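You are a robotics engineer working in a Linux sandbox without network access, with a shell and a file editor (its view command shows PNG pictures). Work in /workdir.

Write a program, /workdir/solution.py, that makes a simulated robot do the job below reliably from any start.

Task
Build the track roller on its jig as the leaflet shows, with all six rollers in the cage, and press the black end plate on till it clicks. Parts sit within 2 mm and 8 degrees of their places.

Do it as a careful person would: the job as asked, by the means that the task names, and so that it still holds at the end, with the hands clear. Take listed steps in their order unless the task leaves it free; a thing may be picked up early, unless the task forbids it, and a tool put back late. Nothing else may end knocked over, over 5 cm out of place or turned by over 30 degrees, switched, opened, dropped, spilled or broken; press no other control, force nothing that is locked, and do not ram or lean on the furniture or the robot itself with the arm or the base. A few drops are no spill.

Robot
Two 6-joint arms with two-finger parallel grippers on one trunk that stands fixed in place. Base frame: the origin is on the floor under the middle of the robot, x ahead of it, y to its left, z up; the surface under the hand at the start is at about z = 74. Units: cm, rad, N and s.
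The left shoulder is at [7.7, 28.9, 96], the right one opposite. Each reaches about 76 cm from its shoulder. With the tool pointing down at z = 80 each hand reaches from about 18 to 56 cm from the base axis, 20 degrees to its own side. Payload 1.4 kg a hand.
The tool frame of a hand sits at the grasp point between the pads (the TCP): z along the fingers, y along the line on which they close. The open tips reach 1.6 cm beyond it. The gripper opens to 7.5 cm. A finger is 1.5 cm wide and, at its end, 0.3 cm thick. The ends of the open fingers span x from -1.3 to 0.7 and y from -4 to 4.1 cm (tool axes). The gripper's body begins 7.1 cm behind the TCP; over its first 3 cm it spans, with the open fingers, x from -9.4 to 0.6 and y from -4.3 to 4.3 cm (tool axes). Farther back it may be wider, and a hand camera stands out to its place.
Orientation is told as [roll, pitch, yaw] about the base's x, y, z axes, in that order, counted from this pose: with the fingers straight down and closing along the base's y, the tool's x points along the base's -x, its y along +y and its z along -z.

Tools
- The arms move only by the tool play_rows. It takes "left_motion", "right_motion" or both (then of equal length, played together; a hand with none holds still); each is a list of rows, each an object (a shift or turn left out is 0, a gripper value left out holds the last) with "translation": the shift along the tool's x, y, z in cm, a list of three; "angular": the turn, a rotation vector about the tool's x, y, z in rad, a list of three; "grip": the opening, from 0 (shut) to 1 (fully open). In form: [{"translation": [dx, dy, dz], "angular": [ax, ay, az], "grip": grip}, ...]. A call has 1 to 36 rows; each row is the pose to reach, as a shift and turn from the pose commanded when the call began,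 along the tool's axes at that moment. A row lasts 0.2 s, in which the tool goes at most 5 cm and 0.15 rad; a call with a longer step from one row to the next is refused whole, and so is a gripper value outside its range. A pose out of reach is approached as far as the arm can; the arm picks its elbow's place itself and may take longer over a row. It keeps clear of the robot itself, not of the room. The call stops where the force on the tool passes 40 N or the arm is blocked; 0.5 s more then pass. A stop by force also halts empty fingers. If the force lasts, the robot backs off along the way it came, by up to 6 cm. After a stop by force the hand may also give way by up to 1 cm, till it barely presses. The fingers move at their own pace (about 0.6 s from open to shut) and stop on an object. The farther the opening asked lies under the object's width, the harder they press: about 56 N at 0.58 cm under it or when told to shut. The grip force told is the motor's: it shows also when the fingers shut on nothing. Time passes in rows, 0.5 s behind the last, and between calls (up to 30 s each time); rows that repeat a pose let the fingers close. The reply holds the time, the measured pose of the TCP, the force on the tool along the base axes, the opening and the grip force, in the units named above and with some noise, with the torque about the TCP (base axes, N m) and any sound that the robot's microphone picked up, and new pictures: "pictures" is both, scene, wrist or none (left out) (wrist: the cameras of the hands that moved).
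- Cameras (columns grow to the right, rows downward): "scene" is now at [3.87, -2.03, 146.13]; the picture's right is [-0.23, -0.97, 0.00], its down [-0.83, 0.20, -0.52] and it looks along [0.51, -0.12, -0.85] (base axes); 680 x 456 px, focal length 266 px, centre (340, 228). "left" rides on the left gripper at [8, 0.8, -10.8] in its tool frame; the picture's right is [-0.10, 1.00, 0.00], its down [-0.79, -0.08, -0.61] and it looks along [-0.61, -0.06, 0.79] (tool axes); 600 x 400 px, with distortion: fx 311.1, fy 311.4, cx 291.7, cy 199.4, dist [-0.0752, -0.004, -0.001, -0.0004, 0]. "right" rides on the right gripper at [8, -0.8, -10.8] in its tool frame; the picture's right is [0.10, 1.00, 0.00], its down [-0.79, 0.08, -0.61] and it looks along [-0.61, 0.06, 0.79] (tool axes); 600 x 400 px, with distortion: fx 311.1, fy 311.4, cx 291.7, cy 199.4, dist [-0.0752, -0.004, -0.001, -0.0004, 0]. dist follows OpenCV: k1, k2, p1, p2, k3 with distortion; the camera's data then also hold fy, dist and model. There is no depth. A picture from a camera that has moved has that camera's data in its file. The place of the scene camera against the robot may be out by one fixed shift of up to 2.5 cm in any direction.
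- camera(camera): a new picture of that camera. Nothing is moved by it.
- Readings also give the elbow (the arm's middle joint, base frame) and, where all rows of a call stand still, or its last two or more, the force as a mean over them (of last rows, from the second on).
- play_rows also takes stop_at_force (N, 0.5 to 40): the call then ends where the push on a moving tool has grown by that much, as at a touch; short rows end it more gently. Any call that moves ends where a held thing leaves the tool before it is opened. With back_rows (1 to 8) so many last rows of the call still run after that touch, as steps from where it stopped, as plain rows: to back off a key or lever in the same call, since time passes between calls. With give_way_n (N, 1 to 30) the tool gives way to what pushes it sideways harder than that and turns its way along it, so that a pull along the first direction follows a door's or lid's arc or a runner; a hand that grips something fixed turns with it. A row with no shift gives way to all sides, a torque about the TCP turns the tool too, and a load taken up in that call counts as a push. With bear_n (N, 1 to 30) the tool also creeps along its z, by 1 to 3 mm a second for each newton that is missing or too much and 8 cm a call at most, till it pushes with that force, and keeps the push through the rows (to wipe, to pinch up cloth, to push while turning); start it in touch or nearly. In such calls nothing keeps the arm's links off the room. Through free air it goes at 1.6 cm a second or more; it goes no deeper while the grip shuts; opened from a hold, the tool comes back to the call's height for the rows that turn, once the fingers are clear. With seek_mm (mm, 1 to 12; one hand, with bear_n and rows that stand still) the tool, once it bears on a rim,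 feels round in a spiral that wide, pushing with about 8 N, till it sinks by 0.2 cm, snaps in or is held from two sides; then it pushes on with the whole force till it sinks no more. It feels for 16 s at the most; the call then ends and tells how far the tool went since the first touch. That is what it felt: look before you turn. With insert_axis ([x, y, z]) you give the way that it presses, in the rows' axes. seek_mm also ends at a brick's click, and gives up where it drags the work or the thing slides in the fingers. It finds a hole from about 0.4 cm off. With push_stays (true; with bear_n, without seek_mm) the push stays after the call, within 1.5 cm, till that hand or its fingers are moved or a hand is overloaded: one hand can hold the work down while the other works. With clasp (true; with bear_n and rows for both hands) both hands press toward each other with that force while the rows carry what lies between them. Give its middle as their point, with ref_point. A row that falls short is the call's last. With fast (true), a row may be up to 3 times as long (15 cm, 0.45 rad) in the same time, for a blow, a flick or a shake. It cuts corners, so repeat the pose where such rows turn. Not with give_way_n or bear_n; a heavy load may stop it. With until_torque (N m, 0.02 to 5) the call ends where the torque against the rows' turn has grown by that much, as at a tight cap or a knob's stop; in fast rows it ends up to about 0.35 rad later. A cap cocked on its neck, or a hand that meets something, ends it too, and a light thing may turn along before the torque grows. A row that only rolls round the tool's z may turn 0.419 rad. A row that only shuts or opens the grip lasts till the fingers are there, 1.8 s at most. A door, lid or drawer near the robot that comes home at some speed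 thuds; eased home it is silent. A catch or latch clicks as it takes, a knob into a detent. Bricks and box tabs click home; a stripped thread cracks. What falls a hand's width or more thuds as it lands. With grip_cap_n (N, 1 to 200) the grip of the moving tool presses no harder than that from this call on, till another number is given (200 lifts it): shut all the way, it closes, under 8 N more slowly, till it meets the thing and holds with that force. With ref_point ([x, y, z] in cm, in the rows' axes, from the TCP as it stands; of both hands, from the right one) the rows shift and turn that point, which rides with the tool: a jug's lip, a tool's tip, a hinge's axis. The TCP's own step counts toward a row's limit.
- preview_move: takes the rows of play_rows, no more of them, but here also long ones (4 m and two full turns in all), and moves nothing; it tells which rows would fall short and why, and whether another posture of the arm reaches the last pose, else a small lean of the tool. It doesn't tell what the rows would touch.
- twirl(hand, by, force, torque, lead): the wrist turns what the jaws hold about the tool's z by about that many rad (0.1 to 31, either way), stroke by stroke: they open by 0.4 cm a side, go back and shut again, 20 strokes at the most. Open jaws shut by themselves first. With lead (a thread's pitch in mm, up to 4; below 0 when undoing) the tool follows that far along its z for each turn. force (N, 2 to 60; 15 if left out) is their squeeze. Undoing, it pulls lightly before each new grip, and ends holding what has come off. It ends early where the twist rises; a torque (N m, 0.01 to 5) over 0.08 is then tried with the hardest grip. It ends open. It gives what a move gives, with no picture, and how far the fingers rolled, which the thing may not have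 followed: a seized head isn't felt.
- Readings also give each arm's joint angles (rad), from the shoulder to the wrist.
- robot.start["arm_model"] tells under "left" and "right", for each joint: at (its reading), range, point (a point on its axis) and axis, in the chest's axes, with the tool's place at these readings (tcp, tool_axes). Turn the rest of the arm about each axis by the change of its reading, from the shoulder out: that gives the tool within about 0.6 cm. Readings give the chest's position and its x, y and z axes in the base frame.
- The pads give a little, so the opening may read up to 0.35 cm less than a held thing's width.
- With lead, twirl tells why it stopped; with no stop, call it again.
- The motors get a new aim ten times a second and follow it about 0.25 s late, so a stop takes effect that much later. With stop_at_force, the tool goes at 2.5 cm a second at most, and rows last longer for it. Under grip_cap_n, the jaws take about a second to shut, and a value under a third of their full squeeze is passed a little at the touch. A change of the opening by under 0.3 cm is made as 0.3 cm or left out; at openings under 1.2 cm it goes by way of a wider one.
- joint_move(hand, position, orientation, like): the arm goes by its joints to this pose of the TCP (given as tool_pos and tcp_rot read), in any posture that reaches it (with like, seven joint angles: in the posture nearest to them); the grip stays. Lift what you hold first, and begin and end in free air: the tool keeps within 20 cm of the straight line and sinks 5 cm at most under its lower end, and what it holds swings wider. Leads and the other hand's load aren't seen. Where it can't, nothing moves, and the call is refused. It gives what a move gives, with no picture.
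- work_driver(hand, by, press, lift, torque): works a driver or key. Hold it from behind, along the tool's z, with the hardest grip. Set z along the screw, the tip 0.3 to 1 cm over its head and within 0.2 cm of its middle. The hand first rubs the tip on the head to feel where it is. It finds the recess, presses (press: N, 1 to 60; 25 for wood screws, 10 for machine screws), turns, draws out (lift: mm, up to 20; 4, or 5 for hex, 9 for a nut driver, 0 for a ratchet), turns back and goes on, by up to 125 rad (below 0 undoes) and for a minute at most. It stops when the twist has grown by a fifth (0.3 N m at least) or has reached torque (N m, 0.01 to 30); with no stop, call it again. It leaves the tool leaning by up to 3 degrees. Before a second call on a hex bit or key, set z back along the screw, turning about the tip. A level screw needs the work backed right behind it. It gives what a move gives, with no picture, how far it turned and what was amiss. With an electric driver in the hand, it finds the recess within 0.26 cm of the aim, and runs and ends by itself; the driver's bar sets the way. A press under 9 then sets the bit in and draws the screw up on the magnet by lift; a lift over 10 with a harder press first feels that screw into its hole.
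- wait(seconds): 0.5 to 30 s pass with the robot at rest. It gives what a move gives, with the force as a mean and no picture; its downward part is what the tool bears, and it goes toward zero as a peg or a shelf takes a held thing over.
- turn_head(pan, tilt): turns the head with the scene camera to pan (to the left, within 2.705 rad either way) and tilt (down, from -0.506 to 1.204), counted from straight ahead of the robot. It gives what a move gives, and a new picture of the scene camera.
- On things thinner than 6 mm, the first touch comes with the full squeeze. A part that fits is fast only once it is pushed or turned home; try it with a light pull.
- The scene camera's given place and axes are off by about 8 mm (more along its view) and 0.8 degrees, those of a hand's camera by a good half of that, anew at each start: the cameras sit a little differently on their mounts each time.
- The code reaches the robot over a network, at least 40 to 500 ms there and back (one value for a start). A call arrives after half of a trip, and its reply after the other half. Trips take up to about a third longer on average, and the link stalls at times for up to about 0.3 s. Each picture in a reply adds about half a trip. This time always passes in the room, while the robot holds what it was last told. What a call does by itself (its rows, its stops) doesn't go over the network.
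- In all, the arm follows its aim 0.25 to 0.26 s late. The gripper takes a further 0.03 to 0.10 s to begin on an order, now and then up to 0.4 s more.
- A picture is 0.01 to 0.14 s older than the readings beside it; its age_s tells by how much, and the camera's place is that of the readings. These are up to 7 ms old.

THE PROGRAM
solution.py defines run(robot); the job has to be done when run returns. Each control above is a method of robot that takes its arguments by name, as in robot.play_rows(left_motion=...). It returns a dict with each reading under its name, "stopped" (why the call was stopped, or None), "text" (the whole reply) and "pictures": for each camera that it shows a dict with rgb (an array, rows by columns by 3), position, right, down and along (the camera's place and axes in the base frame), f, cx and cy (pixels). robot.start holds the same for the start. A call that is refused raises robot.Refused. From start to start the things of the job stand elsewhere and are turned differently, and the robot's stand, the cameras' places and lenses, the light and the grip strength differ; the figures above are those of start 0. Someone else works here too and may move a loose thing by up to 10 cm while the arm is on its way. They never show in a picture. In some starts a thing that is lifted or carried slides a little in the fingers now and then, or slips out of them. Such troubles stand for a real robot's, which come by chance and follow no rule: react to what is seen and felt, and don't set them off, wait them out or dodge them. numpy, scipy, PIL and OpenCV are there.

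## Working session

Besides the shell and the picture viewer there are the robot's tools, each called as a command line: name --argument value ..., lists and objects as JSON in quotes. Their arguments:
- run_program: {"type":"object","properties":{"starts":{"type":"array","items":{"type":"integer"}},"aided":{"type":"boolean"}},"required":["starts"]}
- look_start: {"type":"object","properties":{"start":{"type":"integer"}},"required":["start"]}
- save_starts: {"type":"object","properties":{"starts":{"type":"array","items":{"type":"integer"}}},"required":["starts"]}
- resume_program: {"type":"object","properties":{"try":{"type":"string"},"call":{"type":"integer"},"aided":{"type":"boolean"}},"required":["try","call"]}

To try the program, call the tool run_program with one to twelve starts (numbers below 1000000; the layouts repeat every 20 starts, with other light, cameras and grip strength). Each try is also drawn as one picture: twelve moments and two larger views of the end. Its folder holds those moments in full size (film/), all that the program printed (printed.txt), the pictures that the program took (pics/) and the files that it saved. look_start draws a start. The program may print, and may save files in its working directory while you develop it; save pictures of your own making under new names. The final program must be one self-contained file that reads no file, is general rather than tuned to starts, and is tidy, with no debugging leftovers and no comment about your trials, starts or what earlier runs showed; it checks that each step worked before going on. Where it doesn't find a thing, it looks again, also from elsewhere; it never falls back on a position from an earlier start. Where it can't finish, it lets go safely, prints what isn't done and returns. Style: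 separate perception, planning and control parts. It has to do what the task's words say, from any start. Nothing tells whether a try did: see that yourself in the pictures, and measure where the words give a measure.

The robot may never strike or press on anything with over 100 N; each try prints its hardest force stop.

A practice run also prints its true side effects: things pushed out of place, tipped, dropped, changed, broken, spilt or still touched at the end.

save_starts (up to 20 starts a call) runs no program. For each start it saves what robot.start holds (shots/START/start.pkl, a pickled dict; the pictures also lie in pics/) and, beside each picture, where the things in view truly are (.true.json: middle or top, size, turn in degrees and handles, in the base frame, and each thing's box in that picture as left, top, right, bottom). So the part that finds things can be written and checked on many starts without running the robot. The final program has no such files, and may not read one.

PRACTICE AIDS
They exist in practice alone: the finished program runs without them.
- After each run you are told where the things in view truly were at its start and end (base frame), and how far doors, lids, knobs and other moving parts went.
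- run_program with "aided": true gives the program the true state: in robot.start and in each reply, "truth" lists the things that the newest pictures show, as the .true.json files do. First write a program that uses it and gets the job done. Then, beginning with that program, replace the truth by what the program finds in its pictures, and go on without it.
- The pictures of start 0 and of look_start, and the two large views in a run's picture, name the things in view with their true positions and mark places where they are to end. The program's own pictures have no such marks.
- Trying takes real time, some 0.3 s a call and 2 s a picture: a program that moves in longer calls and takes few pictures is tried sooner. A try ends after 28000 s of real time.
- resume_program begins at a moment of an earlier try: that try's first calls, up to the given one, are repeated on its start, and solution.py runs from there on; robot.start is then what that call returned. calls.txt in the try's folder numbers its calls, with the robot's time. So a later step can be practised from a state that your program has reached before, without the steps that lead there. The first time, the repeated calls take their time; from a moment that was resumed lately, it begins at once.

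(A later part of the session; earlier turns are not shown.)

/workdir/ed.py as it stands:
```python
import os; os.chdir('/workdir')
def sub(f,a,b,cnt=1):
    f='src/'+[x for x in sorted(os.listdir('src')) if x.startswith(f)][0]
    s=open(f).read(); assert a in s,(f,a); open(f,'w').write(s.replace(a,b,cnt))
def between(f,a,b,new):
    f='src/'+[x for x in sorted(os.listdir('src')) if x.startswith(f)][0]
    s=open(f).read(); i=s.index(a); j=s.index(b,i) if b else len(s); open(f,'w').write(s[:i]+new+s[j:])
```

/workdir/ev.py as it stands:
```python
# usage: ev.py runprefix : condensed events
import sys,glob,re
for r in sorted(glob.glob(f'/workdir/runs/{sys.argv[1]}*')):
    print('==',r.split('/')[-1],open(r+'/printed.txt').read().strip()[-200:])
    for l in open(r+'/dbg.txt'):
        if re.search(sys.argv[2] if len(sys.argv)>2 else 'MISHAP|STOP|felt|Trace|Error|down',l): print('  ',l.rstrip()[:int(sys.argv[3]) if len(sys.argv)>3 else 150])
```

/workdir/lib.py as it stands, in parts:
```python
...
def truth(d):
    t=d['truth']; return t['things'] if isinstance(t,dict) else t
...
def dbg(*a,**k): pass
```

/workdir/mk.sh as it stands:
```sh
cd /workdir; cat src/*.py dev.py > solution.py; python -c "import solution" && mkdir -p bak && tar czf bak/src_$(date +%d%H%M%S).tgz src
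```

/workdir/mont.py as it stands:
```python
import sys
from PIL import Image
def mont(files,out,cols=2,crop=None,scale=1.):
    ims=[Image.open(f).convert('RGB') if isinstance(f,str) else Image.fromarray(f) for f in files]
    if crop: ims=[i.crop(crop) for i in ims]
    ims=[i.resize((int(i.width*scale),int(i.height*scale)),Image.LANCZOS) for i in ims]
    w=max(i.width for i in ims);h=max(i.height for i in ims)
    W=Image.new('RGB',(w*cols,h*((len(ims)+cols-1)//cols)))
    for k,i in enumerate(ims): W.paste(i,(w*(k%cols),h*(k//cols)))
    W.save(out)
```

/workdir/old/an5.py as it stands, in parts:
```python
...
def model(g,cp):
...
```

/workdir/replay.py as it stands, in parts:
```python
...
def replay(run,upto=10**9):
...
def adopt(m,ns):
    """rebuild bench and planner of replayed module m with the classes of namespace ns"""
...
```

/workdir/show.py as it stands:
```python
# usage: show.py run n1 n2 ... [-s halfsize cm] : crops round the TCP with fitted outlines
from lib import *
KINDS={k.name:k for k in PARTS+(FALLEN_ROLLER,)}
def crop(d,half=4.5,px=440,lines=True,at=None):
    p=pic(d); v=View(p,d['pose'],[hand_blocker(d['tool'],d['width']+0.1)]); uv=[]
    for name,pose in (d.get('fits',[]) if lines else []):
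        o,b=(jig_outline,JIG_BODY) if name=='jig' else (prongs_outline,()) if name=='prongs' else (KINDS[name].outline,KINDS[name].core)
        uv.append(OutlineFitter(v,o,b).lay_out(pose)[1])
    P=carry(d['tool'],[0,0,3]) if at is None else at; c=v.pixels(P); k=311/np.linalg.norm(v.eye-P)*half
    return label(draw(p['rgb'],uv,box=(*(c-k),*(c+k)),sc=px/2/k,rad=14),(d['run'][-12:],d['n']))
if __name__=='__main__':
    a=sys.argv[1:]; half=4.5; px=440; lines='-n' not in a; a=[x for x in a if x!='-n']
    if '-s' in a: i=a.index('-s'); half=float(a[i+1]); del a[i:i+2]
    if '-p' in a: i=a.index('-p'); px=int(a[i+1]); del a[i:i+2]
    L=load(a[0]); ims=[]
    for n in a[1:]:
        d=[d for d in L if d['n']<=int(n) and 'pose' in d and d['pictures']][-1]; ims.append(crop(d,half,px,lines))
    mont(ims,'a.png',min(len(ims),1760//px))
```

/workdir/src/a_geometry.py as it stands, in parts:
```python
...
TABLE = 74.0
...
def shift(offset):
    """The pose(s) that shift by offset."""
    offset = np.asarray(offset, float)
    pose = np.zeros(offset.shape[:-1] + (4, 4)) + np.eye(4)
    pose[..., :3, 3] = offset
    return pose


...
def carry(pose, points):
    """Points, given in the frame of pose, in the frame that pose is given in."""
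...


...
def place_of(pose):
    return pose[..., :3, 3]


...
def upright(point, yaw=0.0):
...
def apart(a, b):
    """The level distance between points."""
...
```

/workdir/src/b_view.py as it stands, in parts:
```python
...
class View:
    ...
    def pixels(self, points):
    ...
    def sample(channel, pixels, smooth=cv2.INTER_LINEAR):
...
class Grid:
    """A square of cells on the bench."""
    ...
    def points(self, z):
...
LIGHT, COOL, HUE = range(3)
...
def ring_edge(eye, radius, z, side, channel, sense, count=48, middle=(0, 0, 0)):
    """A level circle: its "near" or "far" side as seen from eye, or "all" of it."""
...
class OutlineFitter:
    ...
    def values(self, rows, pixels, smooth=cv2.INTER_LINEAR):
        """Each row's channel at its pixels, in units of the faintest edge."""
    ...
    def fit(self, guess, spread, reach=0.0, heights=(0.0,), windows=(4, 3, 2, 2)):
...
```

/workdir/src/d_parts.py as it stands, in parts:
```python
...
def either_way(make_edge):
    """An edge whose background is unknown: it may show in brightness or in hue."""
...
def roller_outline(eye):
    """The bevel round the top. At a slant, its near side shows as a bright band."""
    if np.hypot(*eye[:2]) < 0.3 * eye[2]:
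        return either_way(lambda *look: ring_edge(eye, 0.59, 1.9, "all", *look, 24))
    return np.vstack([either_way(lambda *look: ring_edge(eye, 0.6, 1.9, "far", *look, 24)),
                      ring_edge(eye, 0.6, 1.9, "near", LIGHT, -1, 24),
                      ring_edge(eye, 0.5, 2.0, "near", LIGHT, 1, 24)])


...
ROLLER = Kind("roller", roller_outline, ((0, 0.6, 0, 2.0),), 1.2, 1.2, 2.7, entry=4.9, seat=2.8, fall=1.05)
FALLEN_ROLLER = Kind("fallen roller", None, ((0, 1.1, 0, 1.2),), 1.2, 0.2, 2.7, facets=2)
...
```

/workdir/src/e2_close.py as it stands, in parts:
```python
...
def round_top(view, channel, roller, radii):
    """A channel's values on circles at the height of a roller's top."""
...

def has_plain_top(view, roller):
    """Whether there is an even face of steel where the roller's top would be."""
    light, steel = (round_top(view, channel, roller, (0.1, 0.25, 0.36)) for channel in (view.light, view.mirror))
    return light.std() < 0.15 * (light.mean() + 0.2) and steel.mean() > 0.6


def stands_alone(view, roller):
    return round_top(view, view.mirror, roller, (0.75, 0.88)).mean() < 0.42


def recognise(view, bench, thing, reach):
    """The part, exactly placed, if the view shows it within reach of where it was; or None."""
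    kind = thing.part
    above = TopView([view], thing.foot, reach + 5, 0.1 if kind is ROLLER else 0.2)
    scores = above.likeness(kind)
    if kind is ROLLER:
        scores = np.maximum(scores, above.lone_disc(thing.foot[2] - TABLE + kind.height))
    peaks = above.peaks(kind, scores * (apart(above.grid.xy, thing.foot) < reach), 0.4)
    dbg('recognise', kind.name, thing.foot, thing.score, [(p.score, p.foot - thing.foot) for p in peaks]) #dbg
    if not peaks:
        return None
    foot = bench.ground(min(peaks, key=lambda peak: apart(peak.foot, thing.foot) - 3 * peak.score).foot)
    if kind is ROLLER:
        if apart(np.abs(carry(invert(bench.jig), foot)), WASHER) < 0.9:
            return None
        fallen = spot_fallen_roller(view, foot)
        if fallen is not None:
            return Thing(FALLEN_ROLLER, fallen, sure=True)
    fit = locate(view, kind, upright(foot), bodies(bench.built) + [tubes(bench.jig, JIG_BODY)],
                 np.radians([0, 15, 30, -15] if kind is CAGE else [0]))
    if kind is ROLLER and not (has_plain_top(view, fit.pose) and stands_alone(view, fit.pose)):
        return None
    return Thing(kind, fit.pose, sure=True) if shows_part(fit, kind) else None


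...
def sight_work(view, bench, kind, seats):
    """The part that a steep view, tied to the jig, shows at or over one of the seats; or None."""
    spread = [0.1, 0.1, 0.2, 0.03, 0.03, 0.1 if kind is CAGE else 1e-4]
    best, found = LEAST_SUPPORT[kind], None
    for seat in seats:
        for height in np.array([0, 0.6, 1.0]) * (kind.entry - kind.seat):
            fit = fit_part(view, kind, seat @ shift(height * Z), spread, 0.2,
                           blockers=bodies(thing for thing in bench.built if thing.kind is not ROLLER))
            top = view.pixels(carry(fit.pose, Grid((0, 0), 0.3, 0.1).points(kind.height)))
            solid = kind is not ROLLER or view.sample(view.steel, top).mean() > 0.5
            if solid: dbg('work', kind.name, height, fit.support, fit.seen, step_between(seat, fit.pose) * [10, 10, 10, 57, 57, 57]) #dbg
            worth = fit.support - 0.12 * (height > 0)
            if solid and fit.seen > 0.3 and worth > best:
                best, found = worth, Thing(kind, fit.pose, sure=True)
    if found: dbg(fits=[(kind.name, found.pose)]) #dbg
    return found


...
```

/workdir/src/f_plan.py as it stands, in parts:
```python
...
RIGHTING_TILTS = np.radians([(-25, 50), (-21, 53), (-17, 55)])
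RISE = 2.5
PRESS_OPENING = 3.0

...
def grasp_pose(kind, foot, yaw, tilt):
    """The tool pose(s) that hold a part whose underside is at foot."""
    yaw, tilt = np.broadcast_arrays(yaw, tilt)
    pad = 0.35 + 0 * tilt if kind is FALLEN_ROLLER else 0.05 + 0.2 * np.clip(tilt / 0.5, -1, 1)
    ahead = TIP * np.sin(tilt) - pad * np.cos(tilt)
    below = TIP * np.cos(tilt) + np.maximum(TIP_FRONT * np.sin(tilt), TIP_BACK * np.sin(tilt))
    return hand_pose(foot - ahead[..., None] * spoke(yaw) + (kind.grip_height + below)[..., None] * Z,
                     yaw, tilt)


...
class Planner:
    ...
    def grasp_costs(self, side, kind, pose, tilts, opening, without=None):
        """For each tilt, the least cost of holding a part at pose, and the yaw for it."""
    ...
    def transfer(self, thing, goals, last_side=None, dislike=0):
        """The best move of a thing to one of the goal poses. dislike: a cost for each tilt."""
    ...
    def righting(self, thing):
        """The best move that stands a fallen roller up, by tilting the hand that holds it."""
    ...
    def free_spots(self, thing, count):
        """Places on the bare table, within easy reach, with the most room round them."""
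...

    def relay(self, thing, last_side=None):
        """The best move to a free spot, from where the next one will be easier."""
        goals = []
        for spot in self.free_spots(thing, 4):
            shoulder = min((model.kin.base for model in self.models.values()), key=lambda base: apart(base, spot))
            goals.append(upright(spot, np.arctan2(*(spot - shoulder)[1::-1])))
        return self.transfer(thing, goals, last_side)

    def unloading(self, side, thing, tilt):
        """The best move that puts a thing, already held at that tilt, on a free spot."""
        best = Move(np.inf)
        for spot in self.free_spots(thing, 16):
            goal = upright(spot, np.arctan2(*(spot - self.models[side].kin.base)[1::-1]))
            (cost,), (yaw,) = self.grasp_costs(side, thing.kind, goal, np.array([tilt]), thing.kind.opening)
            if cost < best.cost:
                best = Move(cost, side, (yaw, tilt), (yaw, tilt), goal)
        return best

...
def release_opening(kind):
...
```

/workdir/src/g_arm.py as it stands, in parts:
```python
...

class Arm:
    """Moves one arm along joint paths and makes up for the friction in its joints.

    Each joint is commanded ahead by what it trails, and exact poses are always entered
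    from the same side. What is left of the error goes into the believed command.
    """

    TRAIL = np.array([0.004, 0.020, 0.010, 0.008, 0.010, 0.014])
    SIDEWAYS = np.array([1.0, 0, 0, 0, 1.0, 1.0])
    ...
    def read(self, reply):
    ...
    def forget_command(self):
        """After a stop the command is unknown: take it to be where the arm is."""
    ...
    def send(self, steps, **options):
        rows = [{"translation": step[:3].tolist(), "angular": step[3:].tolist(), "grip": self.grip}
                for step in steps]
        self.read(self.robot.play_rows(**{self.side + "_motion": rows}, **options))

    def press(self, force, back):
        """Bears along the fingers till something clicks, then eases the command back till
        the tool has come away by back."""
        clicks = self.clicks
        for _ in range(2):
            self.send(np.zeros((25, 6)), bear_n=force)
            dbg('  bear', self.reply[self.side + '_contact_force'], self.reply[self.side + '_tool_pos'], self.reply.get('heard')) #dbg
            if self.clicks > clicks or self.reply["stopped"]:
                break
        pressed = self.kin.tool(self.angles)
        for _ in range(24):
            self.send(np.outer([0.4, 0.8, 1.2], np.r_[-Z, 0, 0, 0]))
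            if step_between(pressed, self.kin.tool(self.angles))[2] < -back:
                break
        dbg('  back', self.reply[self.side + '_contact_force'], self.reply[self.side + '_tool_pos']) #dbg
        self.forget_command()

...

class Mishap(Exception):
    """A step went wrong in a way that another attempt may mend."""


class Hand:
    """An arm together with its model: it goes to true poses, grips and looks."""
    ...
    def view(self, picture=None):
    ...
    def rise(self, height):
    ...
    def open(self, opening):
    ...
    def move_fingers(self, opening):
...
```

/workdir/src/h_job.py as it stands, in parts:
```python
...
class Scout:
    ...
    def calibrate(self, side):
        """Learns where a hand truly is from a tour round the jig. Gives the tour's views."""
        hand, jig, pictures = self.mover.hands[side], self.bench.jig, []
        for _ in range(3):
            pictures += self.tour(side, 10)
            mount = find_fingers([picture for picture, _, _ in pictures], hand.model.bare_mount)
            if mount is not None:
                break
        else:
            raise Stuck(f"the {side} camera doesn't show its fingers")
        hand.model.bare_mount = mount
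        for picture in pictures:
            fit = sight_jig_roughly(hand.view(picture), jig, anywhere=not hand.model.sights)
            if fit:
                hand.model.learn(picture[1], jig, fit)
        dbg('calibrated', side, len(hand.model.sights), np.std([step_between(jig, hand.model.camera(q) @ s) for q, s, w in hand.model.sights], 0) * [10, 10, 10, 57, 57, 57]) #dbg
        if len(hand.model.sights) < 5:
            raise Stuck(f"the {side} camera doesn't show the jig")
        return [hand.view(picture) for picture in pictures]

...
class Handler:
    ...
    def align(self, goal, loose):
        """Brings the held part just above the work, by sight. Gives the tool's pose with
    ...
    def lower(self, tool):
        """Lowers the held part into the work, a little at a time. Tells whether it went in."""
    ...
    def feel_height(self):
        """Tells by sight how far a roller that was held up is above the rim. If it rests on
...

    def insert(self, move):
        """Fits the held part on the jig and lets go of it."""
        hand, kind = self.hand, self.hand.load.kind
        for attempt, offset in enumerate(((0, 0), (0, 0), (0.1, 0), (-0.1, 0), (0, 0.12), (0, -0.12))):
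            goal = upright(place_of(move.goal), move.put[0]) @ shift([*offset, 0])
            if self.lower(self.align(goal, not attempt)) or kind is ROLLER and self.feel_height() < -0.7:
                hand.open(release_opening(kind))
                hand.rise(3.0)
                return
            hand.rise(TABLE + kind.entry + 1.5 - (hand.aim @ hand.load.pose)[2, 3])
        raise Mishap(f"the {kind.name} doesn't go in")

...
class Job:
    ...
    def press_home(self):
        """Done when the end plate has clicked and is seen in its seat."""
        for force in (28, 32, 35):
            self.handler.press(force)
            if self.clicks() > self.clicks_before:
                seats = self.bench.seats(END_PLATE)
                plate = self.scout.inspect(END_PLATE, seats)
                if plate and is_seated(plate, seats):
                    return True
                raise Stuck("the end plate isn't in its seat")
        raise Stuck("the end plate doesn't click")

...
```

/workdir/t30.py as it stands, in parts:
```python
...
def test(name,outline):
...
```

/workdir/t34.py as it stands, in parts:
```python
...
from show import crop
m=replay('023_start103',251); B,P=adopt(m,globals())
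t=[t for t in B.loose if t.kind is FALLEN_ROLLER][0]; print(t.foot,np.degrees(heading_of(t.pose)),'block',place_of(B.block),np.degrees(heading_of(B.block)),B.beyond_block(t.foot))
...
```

View /workdir/a.png

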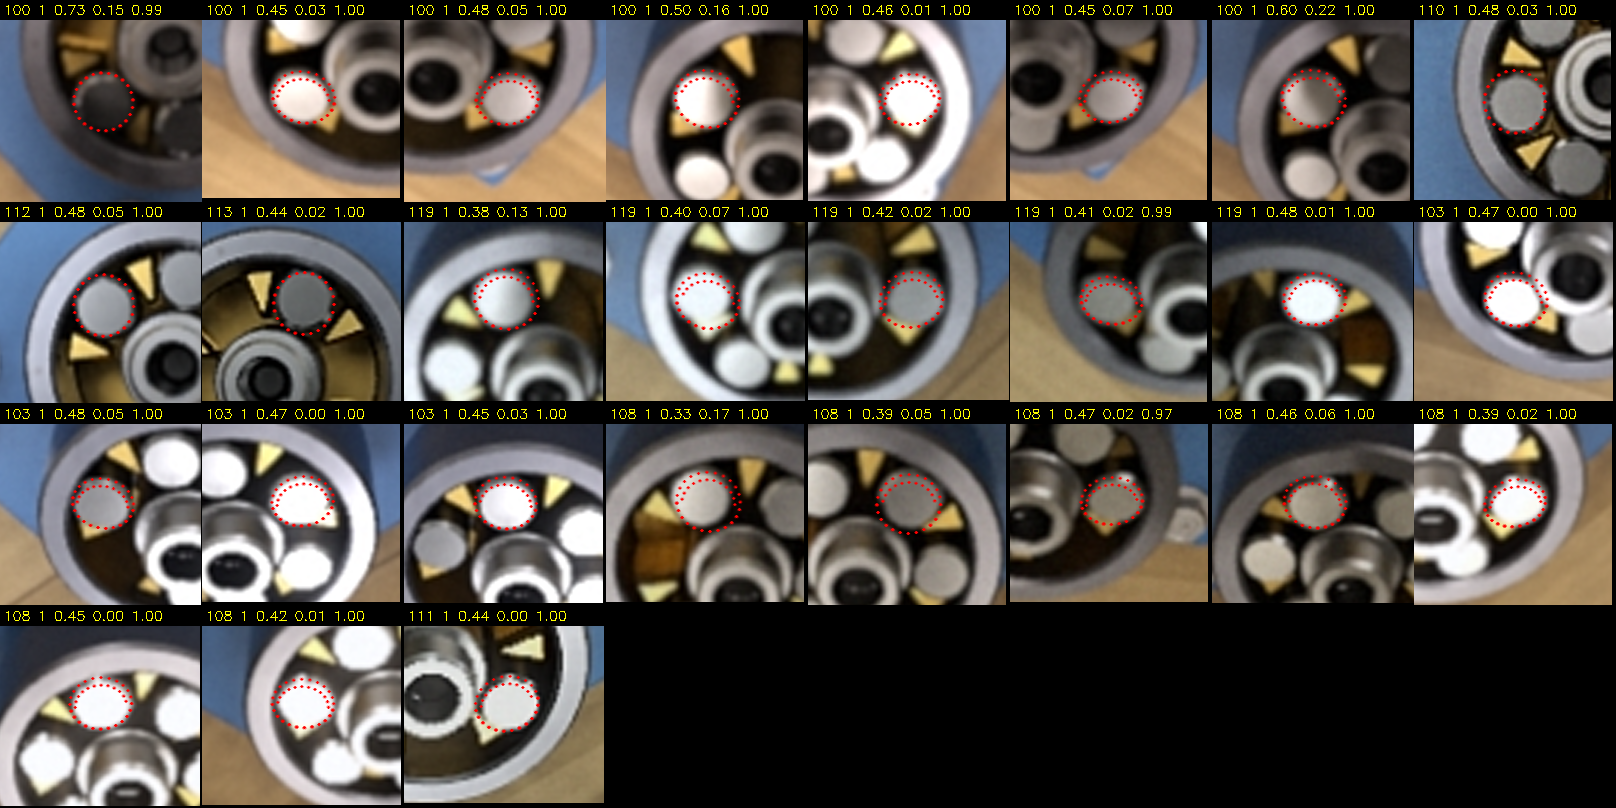

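```bash
cd /workdir && cat > t37.py <<'E'
from t30 import *
for c in (0.1,):
  for a,b in ((-1,1),(-1,0),(0,0)):
    R=test('two %d %d'%(a,b),lambda eye:np.vstack([either_way(lambda *l:ring_edge(eye,0.6,2-c,'far',*l,24)),ring_edge(eye,0.6,2-c,'near',LIGHT,a,24),ring_edge(eye,0.6-c,2,'near',LIGHT,b,24)]))
    print([(o['run'],o['n'],o['tilt'],np.round(r[:,0],1).tolist()) for (o,_,_),r in zip(V,R) if o['tilt']>12])
E
python t37.py
```

```text
two -1 1 median -0.14 sd 0.43  out>0.9: 6  jumpy 1  support p5 0.60 p50 0.88
[('019100', 451, np.float64(29.0), [0.5, 0.5, 0.5]), ('021117', 293, np.float64(15.0), [0.7, 0.6, 0.6]), ('021117', 309, np.float64(15.0), [0.1, 0.7, 0.7]), ('022114', 543, np.float64(15.0), [0.3, 0.3, 0.3]), ('023101', 438, np.float64(15.0), [0.4, 0.4, 0.4]), ('023111', 372, np.float64(22.0), [0.1, 0.1, 0.2]), ('023111', 401, np.float64(15.0), [0.5, 0.4, 0.4]), ('023115', 331, np.float64(29.0), [-0.2, -0.2, -0.1])]
two -1 0 median -0.17 sd 0.42  out>0.9: 10  jumpy 1  support p5 0.62 p50 0.89
[('019100', 451, np.float64(29.0), [-0.3, -0.2, -0.3]), ('021117', 293, np.float64(15.0), [0.4, 0.4, 0.4]), ('021117', 309, np.float64(15.0), [0.1, 0.1, 0.1]), ('022114', 543, np.float64(15.0), [0.2, 0.2, 0.2]), ('023101', 438, np.float64(15.0), [0.3, 0.3, 0.3]), ('023111', 372, np.float64(22.0), [0.1, 0.1, 0.1]), ('023111', 401, np.float64(15.0), [0.4, 0.4, 0.4]), ('023115', 331, np.float64(29.0), [-0.3, -0.3, -0.3])]
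two 0 0 median -0.14 sd 0.43  out>0.9: 7  jumpy 2  support p5 0.65 p50 0.91
[('019100', 451, np.float64(29.0), [-0.2, -0.2, 0.5]), ('021117', 293, np.float64(15.0), [0.4, 0.4, 0.4]), ('021117', 309, np.float64(15.0), [0.1, 0.1, 0.1]), ('022114', 543, np.float64(15.0), [0.2, 0.2, 0.2]), ('023101', 438, np.float64(15.0), [0.3, 0.3, 0.3]), ('023111', 372, np.float64(22.0), [0.1, 0.1, 0.1]), ('023111', 401, np.float64(15.0), [0.4, 0.4, 0.4]), ('023115', 331, np.float64(29.0), [-0.2, -0.3, -0.3])]
```

```bash
cd /workdir && python - <<'E'
from ed import *
sub('d_','ring_edge(eye, 0.5, 2.0, "near", LIGHT, 1, 24)','ring_edge(eye, 0.5, 2.0, "near", LIGHT, 0, 24)')
between('e2','def has_plain_top','def stands_alone','''def has_plain_top(view, roller, steel):
    """Whether there is an even face of steel where the roller's top would be."""
    light, steel = (round_top(view, channel, roller, (0.1, 0.25, 0.36)) for channel in (view.light, steel))
    return light.std() < 0.15 * (light.mean() + 0.2) and steel.mean() > 0.75


''')
sub('e2','has_plain_top(view, fit.pose) and','has_plain_top(view, fit.pose, view.mirror) and')
sub('e2','''            top = view.pixels(carry(fit.pose, Grid((0, 0), 0.3, 0.1).points(kind.height)))
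            solid = kind is not ROLLER or view.sample(view.steel, top).mean() > 0.5
''','''            solid = kind is not ROLLER or has_plain_top(view, fit.pose, view.steel)
''')
sub('f_','''    pad = 0.35 + 0 * tilt if kind is FALLEN_ROLLER else 0.05 + 0.2 * np.clip(tilt / 0.5, -1, 1)
''','''    pad = 0.05 + 0.2 * np.clip(tilt / 0.5, -1, 1)
    if kind is FALLEN_ROLLER:
        pad = np.where(tilt <= RIGHTING_TILTS[-1, 0], 0.35, pad - 0.3)
''')
between('f_','    def relay(','    def unloading','''    def relay(self, thing, last_side=None):
        """The best move to a free spot, from where the next one will be easier."""
        goals = []
        for spot in self.free_spots(thing, 16):
            shoulder = min((model.kin.base for model in self.models.values()), key=lambda base: apart(base, spot))
            goals.append(upright(spot, np.arctan2(*(spot - shoulder)[1::-1])))
        if thing.kind is FALLEN_ROLLER:
            goals.sort(key=lambda goal: min(
                self.grasp_costs(side, thing.kind, goal, RIGHTING_TILTS[:, 0], ROLLER.opening, thing)[0].min()
                for side in self.models))
        return self.transfer(thing, goals[:4], last_side)

''')
between('h_','    def insert(','    def press(','''    def let_go(self):
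        """Opens the fingers. Tells whether the part is down: a roller that hasn't dropped into
        its pocket is caught again."""
        hand, load = self.hand, self.hand.load
        hand.open(release_opening(load.kind))
        if load.kind is ROLLER:
            hand.move_fingers(0)
            dbg('  caught', hand.arm.width) #dbg
            if hand.arm.width > ROLLER.grip_width - 0.4:
                hand.load = load
        return hand.load is None

    def insert(self, move):
        """Fits the held part on the jig and lets go of it."""
        hand, kind, loose = self.hand, self.hand.load.kind, True
        for offset in ((0, 0), (0, 0), (0.1, 0), (-0.1, 0), (0, 0.12), (0, -0.12)):
            goal = upright(place_of(move.goal), move.put[0]) @ shift([*offset, 0])
            loose = self.lower(self.align(goal, loose)) or kind is ROLLER and self.feel_height() < -0.7
            if loose and self.let_go():
                hand.rise(3.0)
                return
            hand.rise(TABLE + kind.entry + 1.5 - (hand.aim @ hand.load.pose)[2, 3])
        raise Mishap(f"the {kind.name} doesn't go in")

''')
sub('h_','''        for force in (28, 32, 35):
            self.handler.press(force)''','''        for _ in range(3):
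            self.handler.press(PRESS_FORCE)''')
sub('f_','PRESS_OPENING = 3.0','PRESS_OPENING, PRESS_FORCE = 3.0, 30')
sub('g_','''        self.read(self.robot.play_rows(**{self.side + "_motion": rows}, **options))
''','''        try:
            self.read(self.robot.play_rows(**{self.side + "_motion": rows}, **options))
        except self.robot.Refused as refusal:
            self.forget_command()
            raise Mishap(f"a move was refused: {refusal}") from refusal
''')
s=open('src/g_arm.py').read(); m='''class Mishap(Exception):
    """A step went wrong in a way that another attempt may mend."""


'''
s=s.replace(m,'').replace('class Arm:',m+'class Arm:'); open('src/g_arm.py','w').write(s)
E
python t34.py >/dev/null; cat > t38.py <<'E'
from lib import *
from replay import *
m=replay('023_start103',251); B,P=adopt(m,globals())
t=[t for t in B.loose if t.kind is FALLEN_ROLLER][0]; t0=time.time(); print(P.righting(t).cost); mv=P.relay(t); print(mv.cost,mv.side,np.degrees(mv.take),place_of(mv.goal),time.time()-t0)
E
python t38.py; sh mk.sh
```

```text
inf
2.3897060535504626 right [349.54   0.  ] [34.4  9.6 74. ] 1.2459502220153809
```

run_program --starts '[103,104,109,115,134,128]' --aided true

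```text
start 103: the program ran to its end; ended at 1352 s after 495 calls; force stops 0; side effects: none; picture: runs/024_start103/film.png
truly, at the start (base frame, cm): flanged inner race middle [33.6, 6.6, 75.8], turned -96.0 degrees; brass cage middle [18.5, 1.7, 74.9], turned 23.0 degrees; steel tyre middle [38.4, 19.1, 75.2], turned 153.0 degrees; bearing roller middle [44.1, 11.5, 75.0], turned -61.0 degrees; bearing roller middle [28.4, -12.7, 74.6], turned 80.0 degrees; bearing roller middle [26.7, 1.7, 75.0], turned 40.0 degrees; bearing roller middle [29.2, 18.7, 75.0], turned -102.0 degrees; bearing roller middle [25.8, -16.9, 75.0], turned -141.0 degrees; bearing roller middle [37.5, 12.4, 75.0], turned -9.0 degrees; black end plate middle [23.1, 10.8, 74.4], turned 65.0 degrees; blue hose plug middle [32.9, 31.4, 74.7], turned -180.0 degrees; roller block middle [36.7, -12.9, 74.6], turned -79.0 degrees; green hose plug middle [23.9, 33.9, 74.7], turned -180.0 degrees; green steel type middle [34.9, -30.3, 77.0], turned -90.0 degrees; yellow hose plug middle [37.4, 44.9, 74.7], turned -180.0 degrees; red hose plug middle [28.4, 46.9, 74.7], turned -180.0 degrees
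truly, at the end (base frame, cm): steel tyre middle [33.9, -1.5, 77.7], turned 154.0 degrees; bearing roller middle [33.9, 0.2, 77.8], turned 18.0 degrees; bearing roller middle [32.4, -0.6, 77.8], turned 68.0 degrees; black end plate middle [33.8, -1.5, 79.3], turned 15.0 degrees; red hose plug middle [28.4, 46.9, 74.7], turned -180.0 degrees; green hose plug middle [23.9, 33.9, 74.7], turned -180.0 degrees; red steel type middle [34.9, -34.7, 77.0], turned 0.0 degrees; blue steel type middle [34.9, -61.3, 77.0], turned 0.0 degrees; yellow hose plug middle [37.4, 44.9, 74.7], turned -180.0 degrees; green steel type middle [34.9, -30.3, 77.0], turned -90.0 degrees; orange steel type middle [34.9, -65.7, 77.0], turned -90.0 degrees; blue hose plug middle [32.9, 31.4, 74.7], turned -180.0 degrees; white steel type middle [39.7, -34.7, 77.0], turned -180.0 degrees; yellow steel type middle [39.7, -61.3, 77.0], turned -90.0 degrees; type block middle [37.3, -32.5, 75.1], turned -90.0 degrees; type block middle [37.3, -63.5, 75.1], turned -90.0 degrees
The track roller is built.

start 104: the program ran to its end; ended at 2396 s after 822 calls; force stops 0; side effects: green hose b was pushed out of place; picture: runs/024_start104/film.png
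truly, at the start (base frame, cm): flanged inner race middle [44.1, -28.2, 75.8], turned -156.0 degrees; brass cage middle [42.4, 4.7, 74.9], turned 153.0 degrees; steel tyre middle [33.3, 3.5, 75.2], turned 74.0 degrees; bearing roller middle [16.6, -13.6, 75.0], turned 175.0 degrees; bearing roller middle [51.2, -17.0, 75.0], turned 131.0 degrees; bearing roller middle [32.1, -27.2, 75.0], turned -135.0 degrees; bearing roller middle [50.4, -0.2, 75.0], turned 174.0 degrees; bearing roller middle [46.1, -20.5, 75.0], turned 173.0 degrees; bearing roller middle [24.6, 0.1, 75.0], turned -124.0 degrees; black end plate middle [45.3, -13.0, 74.4], turned -12.0 degrees; roller block middle [32.3, -20.0, 74.6], turned -90.0 degrees; green steel type middle [34.9, -35.3, 77.0], turned -90.0 degrees; purple steel type middle [39.7, -35.3, 77.0], turned -90.0 degrees; red steel type middle [34.9, -39.7, 77.0], turned 0.0 degrees; type block middle [37.3, -37.5, 75.1], turned -90.0 degrees; white steel type middle [39.7, -39.7, 77.0], turned -180.0 degrees
truly, at the end (base frame, cm): flanged inner race middle [33.8, -6.5, 77.8], turned -115.0 degrees; brass cage middle [33.8, -6.5, 77.4], turned 149.0 degrees; steel tyre middle [33.8, -6.4, 77.7], turned 54.0 degrees; black end plate middle [45.3, -13.0, 74.4], turned -12.0 degrees; red hose plug middle [28.4, 41.9, 74.7], turned -180.0 degrees; red steel type middle [34.9, -39.7, 77.0], turned 0.0 degrees; green steel type middle [34.9, -35.3, 77.0], turned -90.0 degrees; white steel type middle [39.7, -39.7, 77.0], turned -180.0 degrees; type block middle [37.3, -37.5, 75.1], turned -90.0 degrees; yellow hose plug middle [37.4, 39.9, 74.7], turned -180.0 degrees; purple steel type middle [39.7, -35.3, 77.0], turned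 -90.0 degrees; blue steel type middle [34.9, -66.3, 77.0], turned 0.0 degrees; green hose plug middle [31.1, 27.2, 74.8], turned -14.0 degrees; blue hose plug middle [33.0, 26.4, 74.7], turned 179.0 degrees; brass wedge middle [45.8, -58.0, 77.2], turned -90.0 degrees; yellow steel type middle [39.7, -66.3, 77.0], turned -90.0 degrees
Not done: no roller is to be found; not fitted: 1 x roller, 1 x end plate.

start 109: the program ran to its end; ended at 1268 s after 456 calls; force stops 0; side effects: none; picture: runs/024_start109/film.png
truly, at the start (base frame, cm): flanged inner race middle [52.8, 0.4, 75.8], turned 128.0 degrees; brass cage middle [49.6, -15.6, 74.9], turned 103.0 degrees; steel tyre middle [38.5, 20.6, 75.2], turned -88.0 degrees; bearing roller middle [30.0, -3.4, 75.0], turned -131.0 degrees; bearing roller middle [29.8, -8.2, 75.0], turned 82.0 degrees; bearing roller middle [39.0, 11.6, 75.0], turned 146.0 degrees; bearing roller middle [42.9, 8.7, 75.0], turned 87.0 degrees; bearing roller middle [40.9, 5.1, 75.0], turned -150.0 degrees; bearing roller middle [24.2, -11.8, 75.0], turned -11.0 degrees; black end plate middle [24.1, -1.8, 74.4], turned -117.0 degrees; roller block middle [37.3, -15.0, 74.6], turned -90.0 degrees; green steel type middle [39.9, -30.3, 77.0], turned -90.0 degrees; purple steel type middle [44.7, -30.3, 77.0], turned -90.0 degrees; red steel type middle [39.9, -34.7, 77.0], turned 0.0 degrees; type block middle [42.3, -32.5, 75.1], turned -90.0 degrees; blue hose plug middle [37.9, 31.4, 74.7], turned -180.0 degrees
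truly, at the end (base frame, cm): flanged inner race middle [38.8, -1.5, 77.8], turned 118.0 degrees; brass cage middle [38.8, -1.5, 77.4], turned 89.0 degrees; steel tyre middle [38.9, -1.5, 77.7], turned -69.0 degrees; bearing roller middle [40.3, -2.3, 77.8], turned -171.0 degrees; bearing roller middle [37.4, -0.6, 77.8], turned 113.0 degrees; bearing roller middle [38.8, -3.2, 77.8], turned 76.0 degrees; bearing roller middle [40.3, -0.7, 77.8], turned 59.0 degrees; bearing roller middle [37.4, -2.3, 77.8], turned -133.0 degrees; bearing roller middle [38.9, 0.2, 77.8], turned -1.0 degrees; black end plate middle [38.8, -1.5, 79.3], turned 72.0 degrees; red hose plug middle [33.4, 46.9, 74.7], turned -180.0 degrees; green hose plug middle [28.9, 33.9, 74.7], turned -180.0 degrees; red steel type middle [39.9, -34.7, 77.0], turned 0.0 degrees; blue steel type middle [39.9, -61.3, 77.0], turned 0.0 degrees; green steel type middle [39.9, -30.3, 77.0], turned -90.0 degrees; yellow hose plug middle [42.4, 44.9, 74.7], turned -180.0 degrees
The track roller is built.

start 115: the program ran to its end; ended at 1270 s after 481 calls; force stops 0; side effects: none; picture: runs/024_start115/film.png
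truly, at the start (base frame, cm): flanged inner race middle [31.8, 4.1, 75.8], turned -149.0 degrees; brass cage middle [30.9, 35.7, 74.9], turned 47.0 degrees; steel tyre middle [46.5, 24.4, 75.2], turned 59.0 degrees; bearing roller middle [56.3, -3.5, 75.0], turned -5.0 degrees; bearing roller middle [32.6, -11.4, 75.0], turned -136.0 degrees; bearing roller middle [38.0, 1.7, 75.0], turned 34.0 degrees; bearing roller middle [51.6, 17.5, 75.0], turned 53.0 degrees; bearing roller middle [34.4, 11.1, 75.0], turned 114.0 degrees; bearing roller middle [55.2, 2.8, 75.0], turned -111.0 degrees; black end plate middle [54.4, 10.6, 74.4], turned -43.0 degrees; blue steel type middle [44.9, -51.3, 77.0], turned 0.0 degrees; orange steel type middle [44.9, -55.7, 77.0], turned -90.0 degrees; yellow steel type middle [49.7, -51.3, 77.0], turned -90.0 degrees; type block middle [47.3, -53.5, 75.1], turned -90.0 degrees; blue hose plug middle [42.9, 41.4, 74.7], turned -180.0 degrees; red steel type middle [44.9, -24.7, 77.0], turned 0.0 degrees
truly, at the end (base frame, cm): flanged inner race middle [43.8, 8.5, 77.8], turned -129.0 degrees; steel tyre middle [43.9, 8.6, 77.7], turned 39.0 degrees; black end plate middle [43.8, 8.5, 79.3], turned -53.0 degrees; green hose plug middle [33.9, 43.9, 74.7], turned -180.0 degrees; red hose plug middle [38.4, 56.9, 74.7], turned -180.0 degrees; blue hose plug middle [42.9, 41.4, 74.7], turned -180.0 degrees; blue steel type middle [44.9, -51.3, 77.0], turned 0.0 degrees; orange steel type middle [44.9, -55.7, 77.0], turned -90.0 degrees; type block middle [47.3, -53.5, 75.1], turned -90.0 degrees; yellow hose plug middle [47.4, 54.9, 74.7], turned -180.0 degrees; yellow steel type middle [49.7, -51.3, 77.0], turned -90.0 degrees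; red steel type middle [44.9, -24.7, 77.0], turned 0.0 degrees
The track roller is built.

start 134: the program ran to its end; ended at 1656 s after 602 calls; force stops 0; side effects: none; picture: runs/024_start134/film.png
truly, at the start (base frame, cm): flanged inner race middle [37.8, 1.2, 75.8], turned 70.0 degrees; brass cage middle [48.9, 23.3, 74.9], turned -5.0 degrees; steel tyre middle [62.4, 4.3, 75.2], turned -165.0 degrees; bearing roller middle [32.3, -5.1, 75.0], turned 101.0 degrees; bearing roller middle [36.7, -12.1, 75.0], turned 63.0 degrees; bearing roller middle [46.2, -19.0, 75.0], turned 104.0 degrees; bearing roller middle [48.9, -3.7, 74.6], turned 179.0 degrees; bearing roller middle [55.8, 6.9, 75.0], turned -15.0 degrees; bearing roller middle [54.0, 15.8, 75.0], turned 26.0 degrees; black end plate middle [63.3, -7.1, 74.4], turned -46.0 degrees; roller block middle [47.3, -10.0, 74.6], turned -90.0 degrees; green steel type middle [49.9, -25.3, 77.0], turned -90.0 degrees; red steel type middle [49.9, -29.7, 77.0], turned 0.0 degrees; purple steel type middle [54.7, -25.3, 77.0], turned -90.0 degrees; type block middle [52.3, -27.5, 75.1], turned -90.0 degrees; white steel type middle [54.7, -29.7, 77.0], turned -180.0 degrees
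truly, at the end (base frame, cm): flanged inner race middle [48.8, 3.5, 77.8], turned 79.0 degrees; steel tyre middle [48.7, 3.6, 77.7], turned -173.0 degrees; black end plate middle [48.8, 3.5, 79.3], turned -27.0 degrees; green hose plug middle [38.9, 38.9, 74.7], turned -180.0 degrees; red hose plug middle [43.4, 51.9, 74.7], turned -180.0 degrees; blue hose plug middle [47.9, 36.4, 74.7], turned -180.0 degrees; blue steel type middle [49.9, -56.3, 77.0], turned 0.0 degrees; orange steel type middle [49.9, -60.7, 77.0], turned -90.0 degrees; yellow hose plug middle [52.4, 49.9, 74.7], turned -180.0 degrees; red steel type middle [49.9, -29.7, 77.0], turned 0.0 degrees; type block middle [52.3, -58.5, 75.1], turned -90.0 degrees; yellow steel type middle [54.7, -56.3, 77.0], turned -90.0 degrees
The track roller is built.

start 128: the program ran to its end; ended at 1546 s after 524 calls; force stops 0; side effects: none; picture: runs/024_start128/film.png
truly, at the start (base frame, cm): flanged inner race middle [46.5, 6.4, 75.8], turned 95.0 degrees; brass cage middle [26.0, -10.4, 74.9], turned 97.0 degrees; steel tyre middle [39.4, 17.4, 75.2], turned 73.0 degrees; bearing roller middle [35.9, -13.4, 74.6], turned -180.0 degrees; bearing roller middle [21.6, -3.5, 75.0], turned 96.0 degrees; bearing roller middle [49.5, -7.6, 75.0], turned 97.0 degrees; bearing roller middle [25.8, -3.8, 75.0], turned -120.0 degrees; bearing roller middle [45.8, -23.9, 75.0], turned 104.0 degrees; bearing roller middle [56.2, -11.5, 75.0], turned -179.0 degrees; black end plate middle [25.1, -23.2, 74.4], turned -53.0 degrees; roller block middle [37.3, -20.0, 74.6], turned -90.0 degrees; blue hose plug middle [37.9, 26.4, 74.7], turned -180.0 degrees; green hose plug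 middle [28.9, 28.9, 74.7], turned -180.0 degrees; green steel type middle [39.9, -35.3, 77.0], turned -90.0 degrees; purple steel type middle [44.7, -35.3, 77.0], turned -90.0 degrees; red steel type middle [39.9, -39.7, 77.0], turned 0.0 degrees
truly, at the end (base frame, cm): flanged inner race middle [38.8, -6.5, 77.8], turned 74.0 degrees; brass cage middle [38.8, -6.5, 77.4], turned 150.0 degrees; steel tyre middle [38.8, -6.6, 77.7], turned 43.0 degrees; bearing roller middle [37.3, -7.4, 77.8], turned 18.0 degrees; bearing roller middle [37.3, -5.7, 77.8], turned -173.0 degrees; bearing roller middle [38.8, -4.9, 77.8], turned -95.0 degrees; bearing roller middle [40.3, -5.7, 77.8], turned 170.0 degrees; bearing roller middle [40.2, -7.4, 77.8], turned 84.0 degrees; bearing roller middle [38.8, -8.2, 77.8], turned -158.0 degrees; black end plate middle [38.8, -6.5, 79.3], turned -93.0 degrees; red hose plug middle [33.4, 41.9, 74.7], turned -180.0 degrees; green hose plug middle [28.9, 28.9, 74.7], turned -180.0 degrees; red steel type middle [39.9, -39.7, 77.0], turned 0.0 degrees; green steel type middle [39.9, -35.3, 77.0], turned -90.0 degrees; yellow hose plug middle [42.4, 39.9, 74.7], turned -180.0 degrees; white steel type middle [44.7, -39.7, 77.0], turned -180.0 degrees
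The track roller is built.
```

```bash
cd /workdir && python ev.py 024 'MISHAP|STOP|felt|Trace|Error|caught [1-9]|caught 0.[2-9]'; grep "recognise\|TAKE\|locate" runs/024_start104/dbg.txt | awk '$1>330' | cut -c1-130 | head -70
```

```text
== 024_start103 The track roller is built.
== 024_start104 Not done: no roller is to be found; not fitted: 1 x roller, 1 x end plate.
   350 MISHAP the roller is out of reach
   355 MISHAP the roller is out of reach
   360 MISHAP the roller is out of reach
   470 MISHAP the fingers missed the roller
   493 MISHAP the fingers missed the roller
   513 MISHAP the fingers missed the roller
   535 MISHAP the fingers missed the roller
   549 MISHAP the fingers missed the roller
== 024_start109 The track roller is built.
== 024_start115 The track roller is built.
   209   felt -0.30 [-0.3 -1.3 4.8]
== 024_start128 The track roller is built.
   191   felt -10.09 [-1.5 0.9 3.9]
   308 MISHAP the fallen roller is no longer there
   387   felt -2.14 [-1.4 -0.9 4.6]
   415   felt -2.12 [-1.4 -0.8 4.6]
== 024_start134 The track roller is built.
   211   felt -1.11 [-1.4 -0.8 4.7]
   288 STOPPED stopped in row 11 (left hand): the held thing left the tool; the commanded pose is now the measured one
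   288 MISHAP the roller left the fingers
   399   felt 0.01 [1.5 0.9 4.9]
   417   caught 1.05
   441   felt 6.26 [1.9 1.1 5.5]
350 recognise roller [19.2 -13.6 74.0] 0.73 [[0.96 [-0.2 0.0 0.0]]]
350 locate roller 0.66 1.00 [-0.5 1.1 0.0]
355 recognise roller [18.9 -13.5 74.0] 1.00 [[0.99 [0.1 0.0 -0.0]]]
355 locate roller 0.64 1.00 [-0.7 -0.9 -0.0]
360 recognise roller [19.0 -13.6 74.0] 1.00 [[0.99 [0.0 0.0 0.0]]]
360 locate roller 0.59 1.00 [-1.1 -0.2 0.0]
365 recognise roller [53.8 20.8 74.0] 0.96 []
369 recognise roller [18.9 -13.6 74.0] 1.00 [[0.99 [0.0 0.1 -0.0]]]
369 locate roller 0.78 1.00 [-0.5 -0.6 0.0]
373 recognise roller [16.3 -8.4 74.0] 0.59 []
377 recognise roller [16.5 2.4 74.0] 0.52 []
385 recognise roller [16.9 -0.8 74.0] 0.54 []
391 recognise roller [35.4 -37.0 74.0] 1.00 []
395 recognise roller [37.6 -40.2 74.0] 1.00 [[1.00 [-0.5 0.6 0.0]]]
395 locate roller 0.55 1.00 [5.7 0.8 0.0]
399 recognise roller [37.6 -34.8 74.0] 1.00 [[1.00 [-0.6 -0.5 0.0]]]
399 locate roller 0.51 1.00 [4.0 -3.0 -0.0]
411 recognise roller [43.0 -40.4 74.0] 1.00 [[1.00 [-1.4 0.5 0.0]]]
411 locate roller 0.42 1.00 [3.9 0.6 0.0]
415 recognise roller [35.8 -39.8 74.0] 1.00 [[1.00 [1.7 0.2 0.0]]]
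415 locate roller 0.54 1.00 [-2.0 0.5 0.0]
419 recognise roller [35.8 -34.4 74.0] 1.00 [[1.00 [1.6 -1.0 0.0]]]
419 locate roller 0.51 1.00 [3.4 -1.9 -0.0]
423 recognise roller [41.6 -39.8 74.0] 1.00 [[1.00 [0.6 0.6 0.0]]]
423 locate roller 0.68 1.00 [2.6 -5.9 -0.0]
433 recognise roller [17.1 -17.4 74.0] 0.50 []
437 recognise roller [16.5 -13.6 74.0] 0.48 []
441 recognise roller [16.9 -23.4 74.0] 0.50 []
446 recognise roller [47.8 -9.8 74.0] 0.47 []
454 recognise roller [26.4 28.6 74.0] 1.00 [[1.00 [0.2 0.7 0.0]]]
454 locate roller 0.43 1.00 [3.1 -3.0 -0.0]
454 TAKE roller [26.9 29.0 74.0] left 3.10 [280.0 8.0] [270.0 8.0]
458 locate roller 0.30 1.00 [3.7 -5.5 0.0]
460 locate roller 0.30 1.00 [1.6 6.6 0.0]
462 locate roller 0.29 1.00 [-0.9 -8.8 0.0]
466 locate roller 0.36 1.00 [1.6 6.2 0.0]
475 recognise roller [26.9 28.5 74.2] 1.00 [[1.00 [-1.0 0.8 -0.2]]]
475 locate roller 0.49 1.00 [2.8 -3.6 -0.0]
475 TAKE roller [26.1 29.0 74.0] left 3.40 [90.0 8.0] [270.0 8.0]
479 locate roller 0.50 1.00 [8.0 2.4 0.0]
481 locate roller 0.40 1.00 [5.2 -3.0 0.0]
486 locate roller 0.36 1.00 [3.7 -0.6 -0.0]
490 locate roller 0.26 1.00 [0.7 0.3 -0.0]
498 recognise roller [26.2 30.5 74.3] 1.00 [[1.00 [-0.4 -1.2 -0.3]] [0.59 [0.4 1.5 -0.3]]]
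498 locate roller 0.40 1.00 [1.5 -4.1 0.0]
498 TAKE roller [26.0 28.9 74.0] left 5.40 [280.0 8.0] [270.0 8.0]
502 locate roller 0.40 1.00 [3.1 -7.0 0.0]
506 locate roller 0.29 1.00 [0.1 5.5 -0.0]
508 locate roller 0.38 1.00 [-7.7 0.8 -0.0]
510 locate roller 0.37 1.00 [-0.8 -0.0 0.0]
518 recognise roller [25.8 29.6 74.2] 1.00 [[1.00 [1.0 -0.2 -0.2]]]
518 locate roller 0.48 1.00 [3.4 -3.4 -0.0]
518 TAKE roller [27.1 29.0 74.0] left 5.10 [90.0 8.0] [270.0 8.0]
522 locate roller 0.39 1.00 [7.9 2.4 0.0]
525 locate roller 0.30 1.00 [6.6 -0.2 0.0]
527 locate roller 0.26 1.00 [4.3 -3.2 0.0]
531 locate roller 0.24 1.00 [-4.7 4.2 -0.0]
540 recognise roller [26.8 30.2 74.3] 1.00 [[1.00 [1.0 -0.9 -0.3]] [0.59 [-0.1 1.9 -0.3]]]
540 locate roller 0.49 1.00 [2.7 -3.1 -0.0]
540 TAKE roller [28.1 29.0 74.0] left 3.80 [250.0 8.0] [270.0 8.0]
544 locate roller 0.39 1.00 [-4.1 -0.7 -0.0]
546 locate roller 0.37 1.00 [-0.1 0.1 -0.0]
554 recognise roller [28.1 29.3 73.8] 1.00 []
560 recognise roller [16.1 -28.8 74.0] 0.45 []
565 recognise roller [61.8 7.2 74.0] 0.44 []
570 recognise roller [65.4 18.4 74.0] 0.49 []
574 recognise roller [16.7 -4.0 74.0] 0.44 [[0.42 [0.4 -1.3 0.0]]]
574 locate roller 0.35 1.00 [-0.7 -1.9 -0.0]
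585 recognise roller [42.0 -35.6 74.0] 0.88 [[1.00 [-0.2 0.5 0.0]]]
585 locate roller 0.54 1.00 [2.0 0.2 0.0]
```

```bash
cd /workdir && cat > t39.py <<'E'
from lib import *
from show import crop
L=load('024_start104'); M=load('024_start134')
ims=[crop(L[350],7,350,at=np.array([19,-13.6,75])),crop(L[454],4,350,at=np.array([26.9,29,75]))]
ns=[d['n'] for d in M if 390<=d['n']<=460 and 'pose' in d and d['pictures']]; print(ns)
for n in (399,412,423,441,ns[-1]):
    d=[d for d in M if d['n']<=n and 'pose' in d and d['pictures']][-1]; ims.append(crop(d,3.5,350)); print(d['n'],[(t['centre'],t['tilt']) for t in truth(d) if t['name']=='bearing roller' and t['centre'][2]>78])
mont(ims,'a.png',4)
E
python t39.py; awk '$1>=385 && $1<=462' runs/024_start134/dbg.txt | grep -v " jig \| gap \|work" | cut -c1-110
```

```text
[391, 394, 397, 399, 403, 408, 413, 421, 424, 429, 434, 439, 441, 445, 448, 452, 454]
399 [([50.4, 4.5, 79.8], 1)]
408 [([50.3, 4.4, 80.3], 0)]
421 [([50.6, 4.8, 82.2], 3)]
441 [([51.0, 4.8, 79.8], 3)]
454 [([50.3, 4.4, 79.6], 3)]
386   shut 1.01 [-0.5 -0.7 -0.9]
387 load 0.25 0.42 [1.0 -0.0 0.0 0.0 0.0 0.0]
391 load 0.55 0.42 [-0.5 0.0 -0.0 -0.0 -0.1 0.0]
391   off [3.2 -0.0 30.0]
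394 load 0.55 0.42 [-0.1 -0.0 -0.0 -0.0 0.0 0.0]
394   off [-1.3 -0.6 16.8]
397 load 0.55 0.42 [-0.1 -0.1 -0.0 0.0 0.0 -0.0]
397   off [-0.4 -0.1 14.9]
398   in 0.35 [0.9 0.8 6.3] [0.00 -0.60 4.30]
399 load 0.50 0.42 [0.0 0.0 -0.0 -0.0 0.0 -0.0]
399   felt 0.01 [1.5 0.9 4.9]
403 load 0.20 0.42 [1.1 -0.0 0.0 -0.0 -0.0 -0.0]
403   off [5.8 1.5 44.7]
408 load 0.50 0.42 [-0.1 0.0 -0.0 -0.0 0.0 0.0]
408   off [-0.5 0.3 15.6]
413 load 0.50 0.42 [-0.2 0.0 -0.0 -0.0 0.0 0.0]
413   off [0.3 -0.3 19.0]
414   in 0.35 [-0.8 0.5 0.7] [0.60 -1.30 0.80]
415   in 0.00 [-0.8 -0.1 -0.6] [0.10 0.00 0.70]
417   caught 1.05
421 load 0.41 0.48 [-1.6 -0.0 -1.0 0.0 0.0 0.0]
421   off [2.5 2.8 39.0]
424 load 0.19 0.48 [0.1 -0.0 0.0 0.0 0.0 -0.0]
424   off [-0.9 -0.6 16.3]
429 load 0.18 0.48 [0.1 -0.0 0.0 -0.0 0.0 0.0]
429   off [1.1 0.1 16.6]
434 load 0.19 0.48 [0.1 -0.1 0.0 0.0 0.0 -0.0]
434   off [0.3 1.0 16.7]
439 load 0.15 0.48 [1.6 0.2 0.1 -0.0 0.0 0.0]
439   off [0.3 -0.4 16.7]
440   in 0.35 [3.5 2.2 11.8] [-1.50 -1.70 7.20]
441 load 0.35 0.48 [-0.2 -0.1 -0.0 0.0 0.0 -0.0]
441   felt 6.26 [1.9 1.1 5.5]
445 load 0.39 0.48 [0.2 0.1 0.0 -0.0 0.0 0.0]
445   off [2.9 0.6 39.9]
448 load 0.22 0.48 [-0.1 -0.1 -0.0 0.0 -0.0 -0.0]
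448   off [-0.8 0.4 15.6]
452 load 0.36 0.48 [0.1 -0.1 0.0 0.0 -0.0 0.0]
452   off [1.0 -0.1 15.6]
454 load 0.26 0.48 [0.2 0.1 0.0 -0.0 -0.0 -0.0]
454   off [0.1 0.1 14.2]
455   in 0.35 [-0.3 0.2 2.0] [0.60 -0.10 1.10]
456   in 0.00 [-0.3 0.1 1.6] [-0.20 -0.50 0.90]
458   caught 0.00
```

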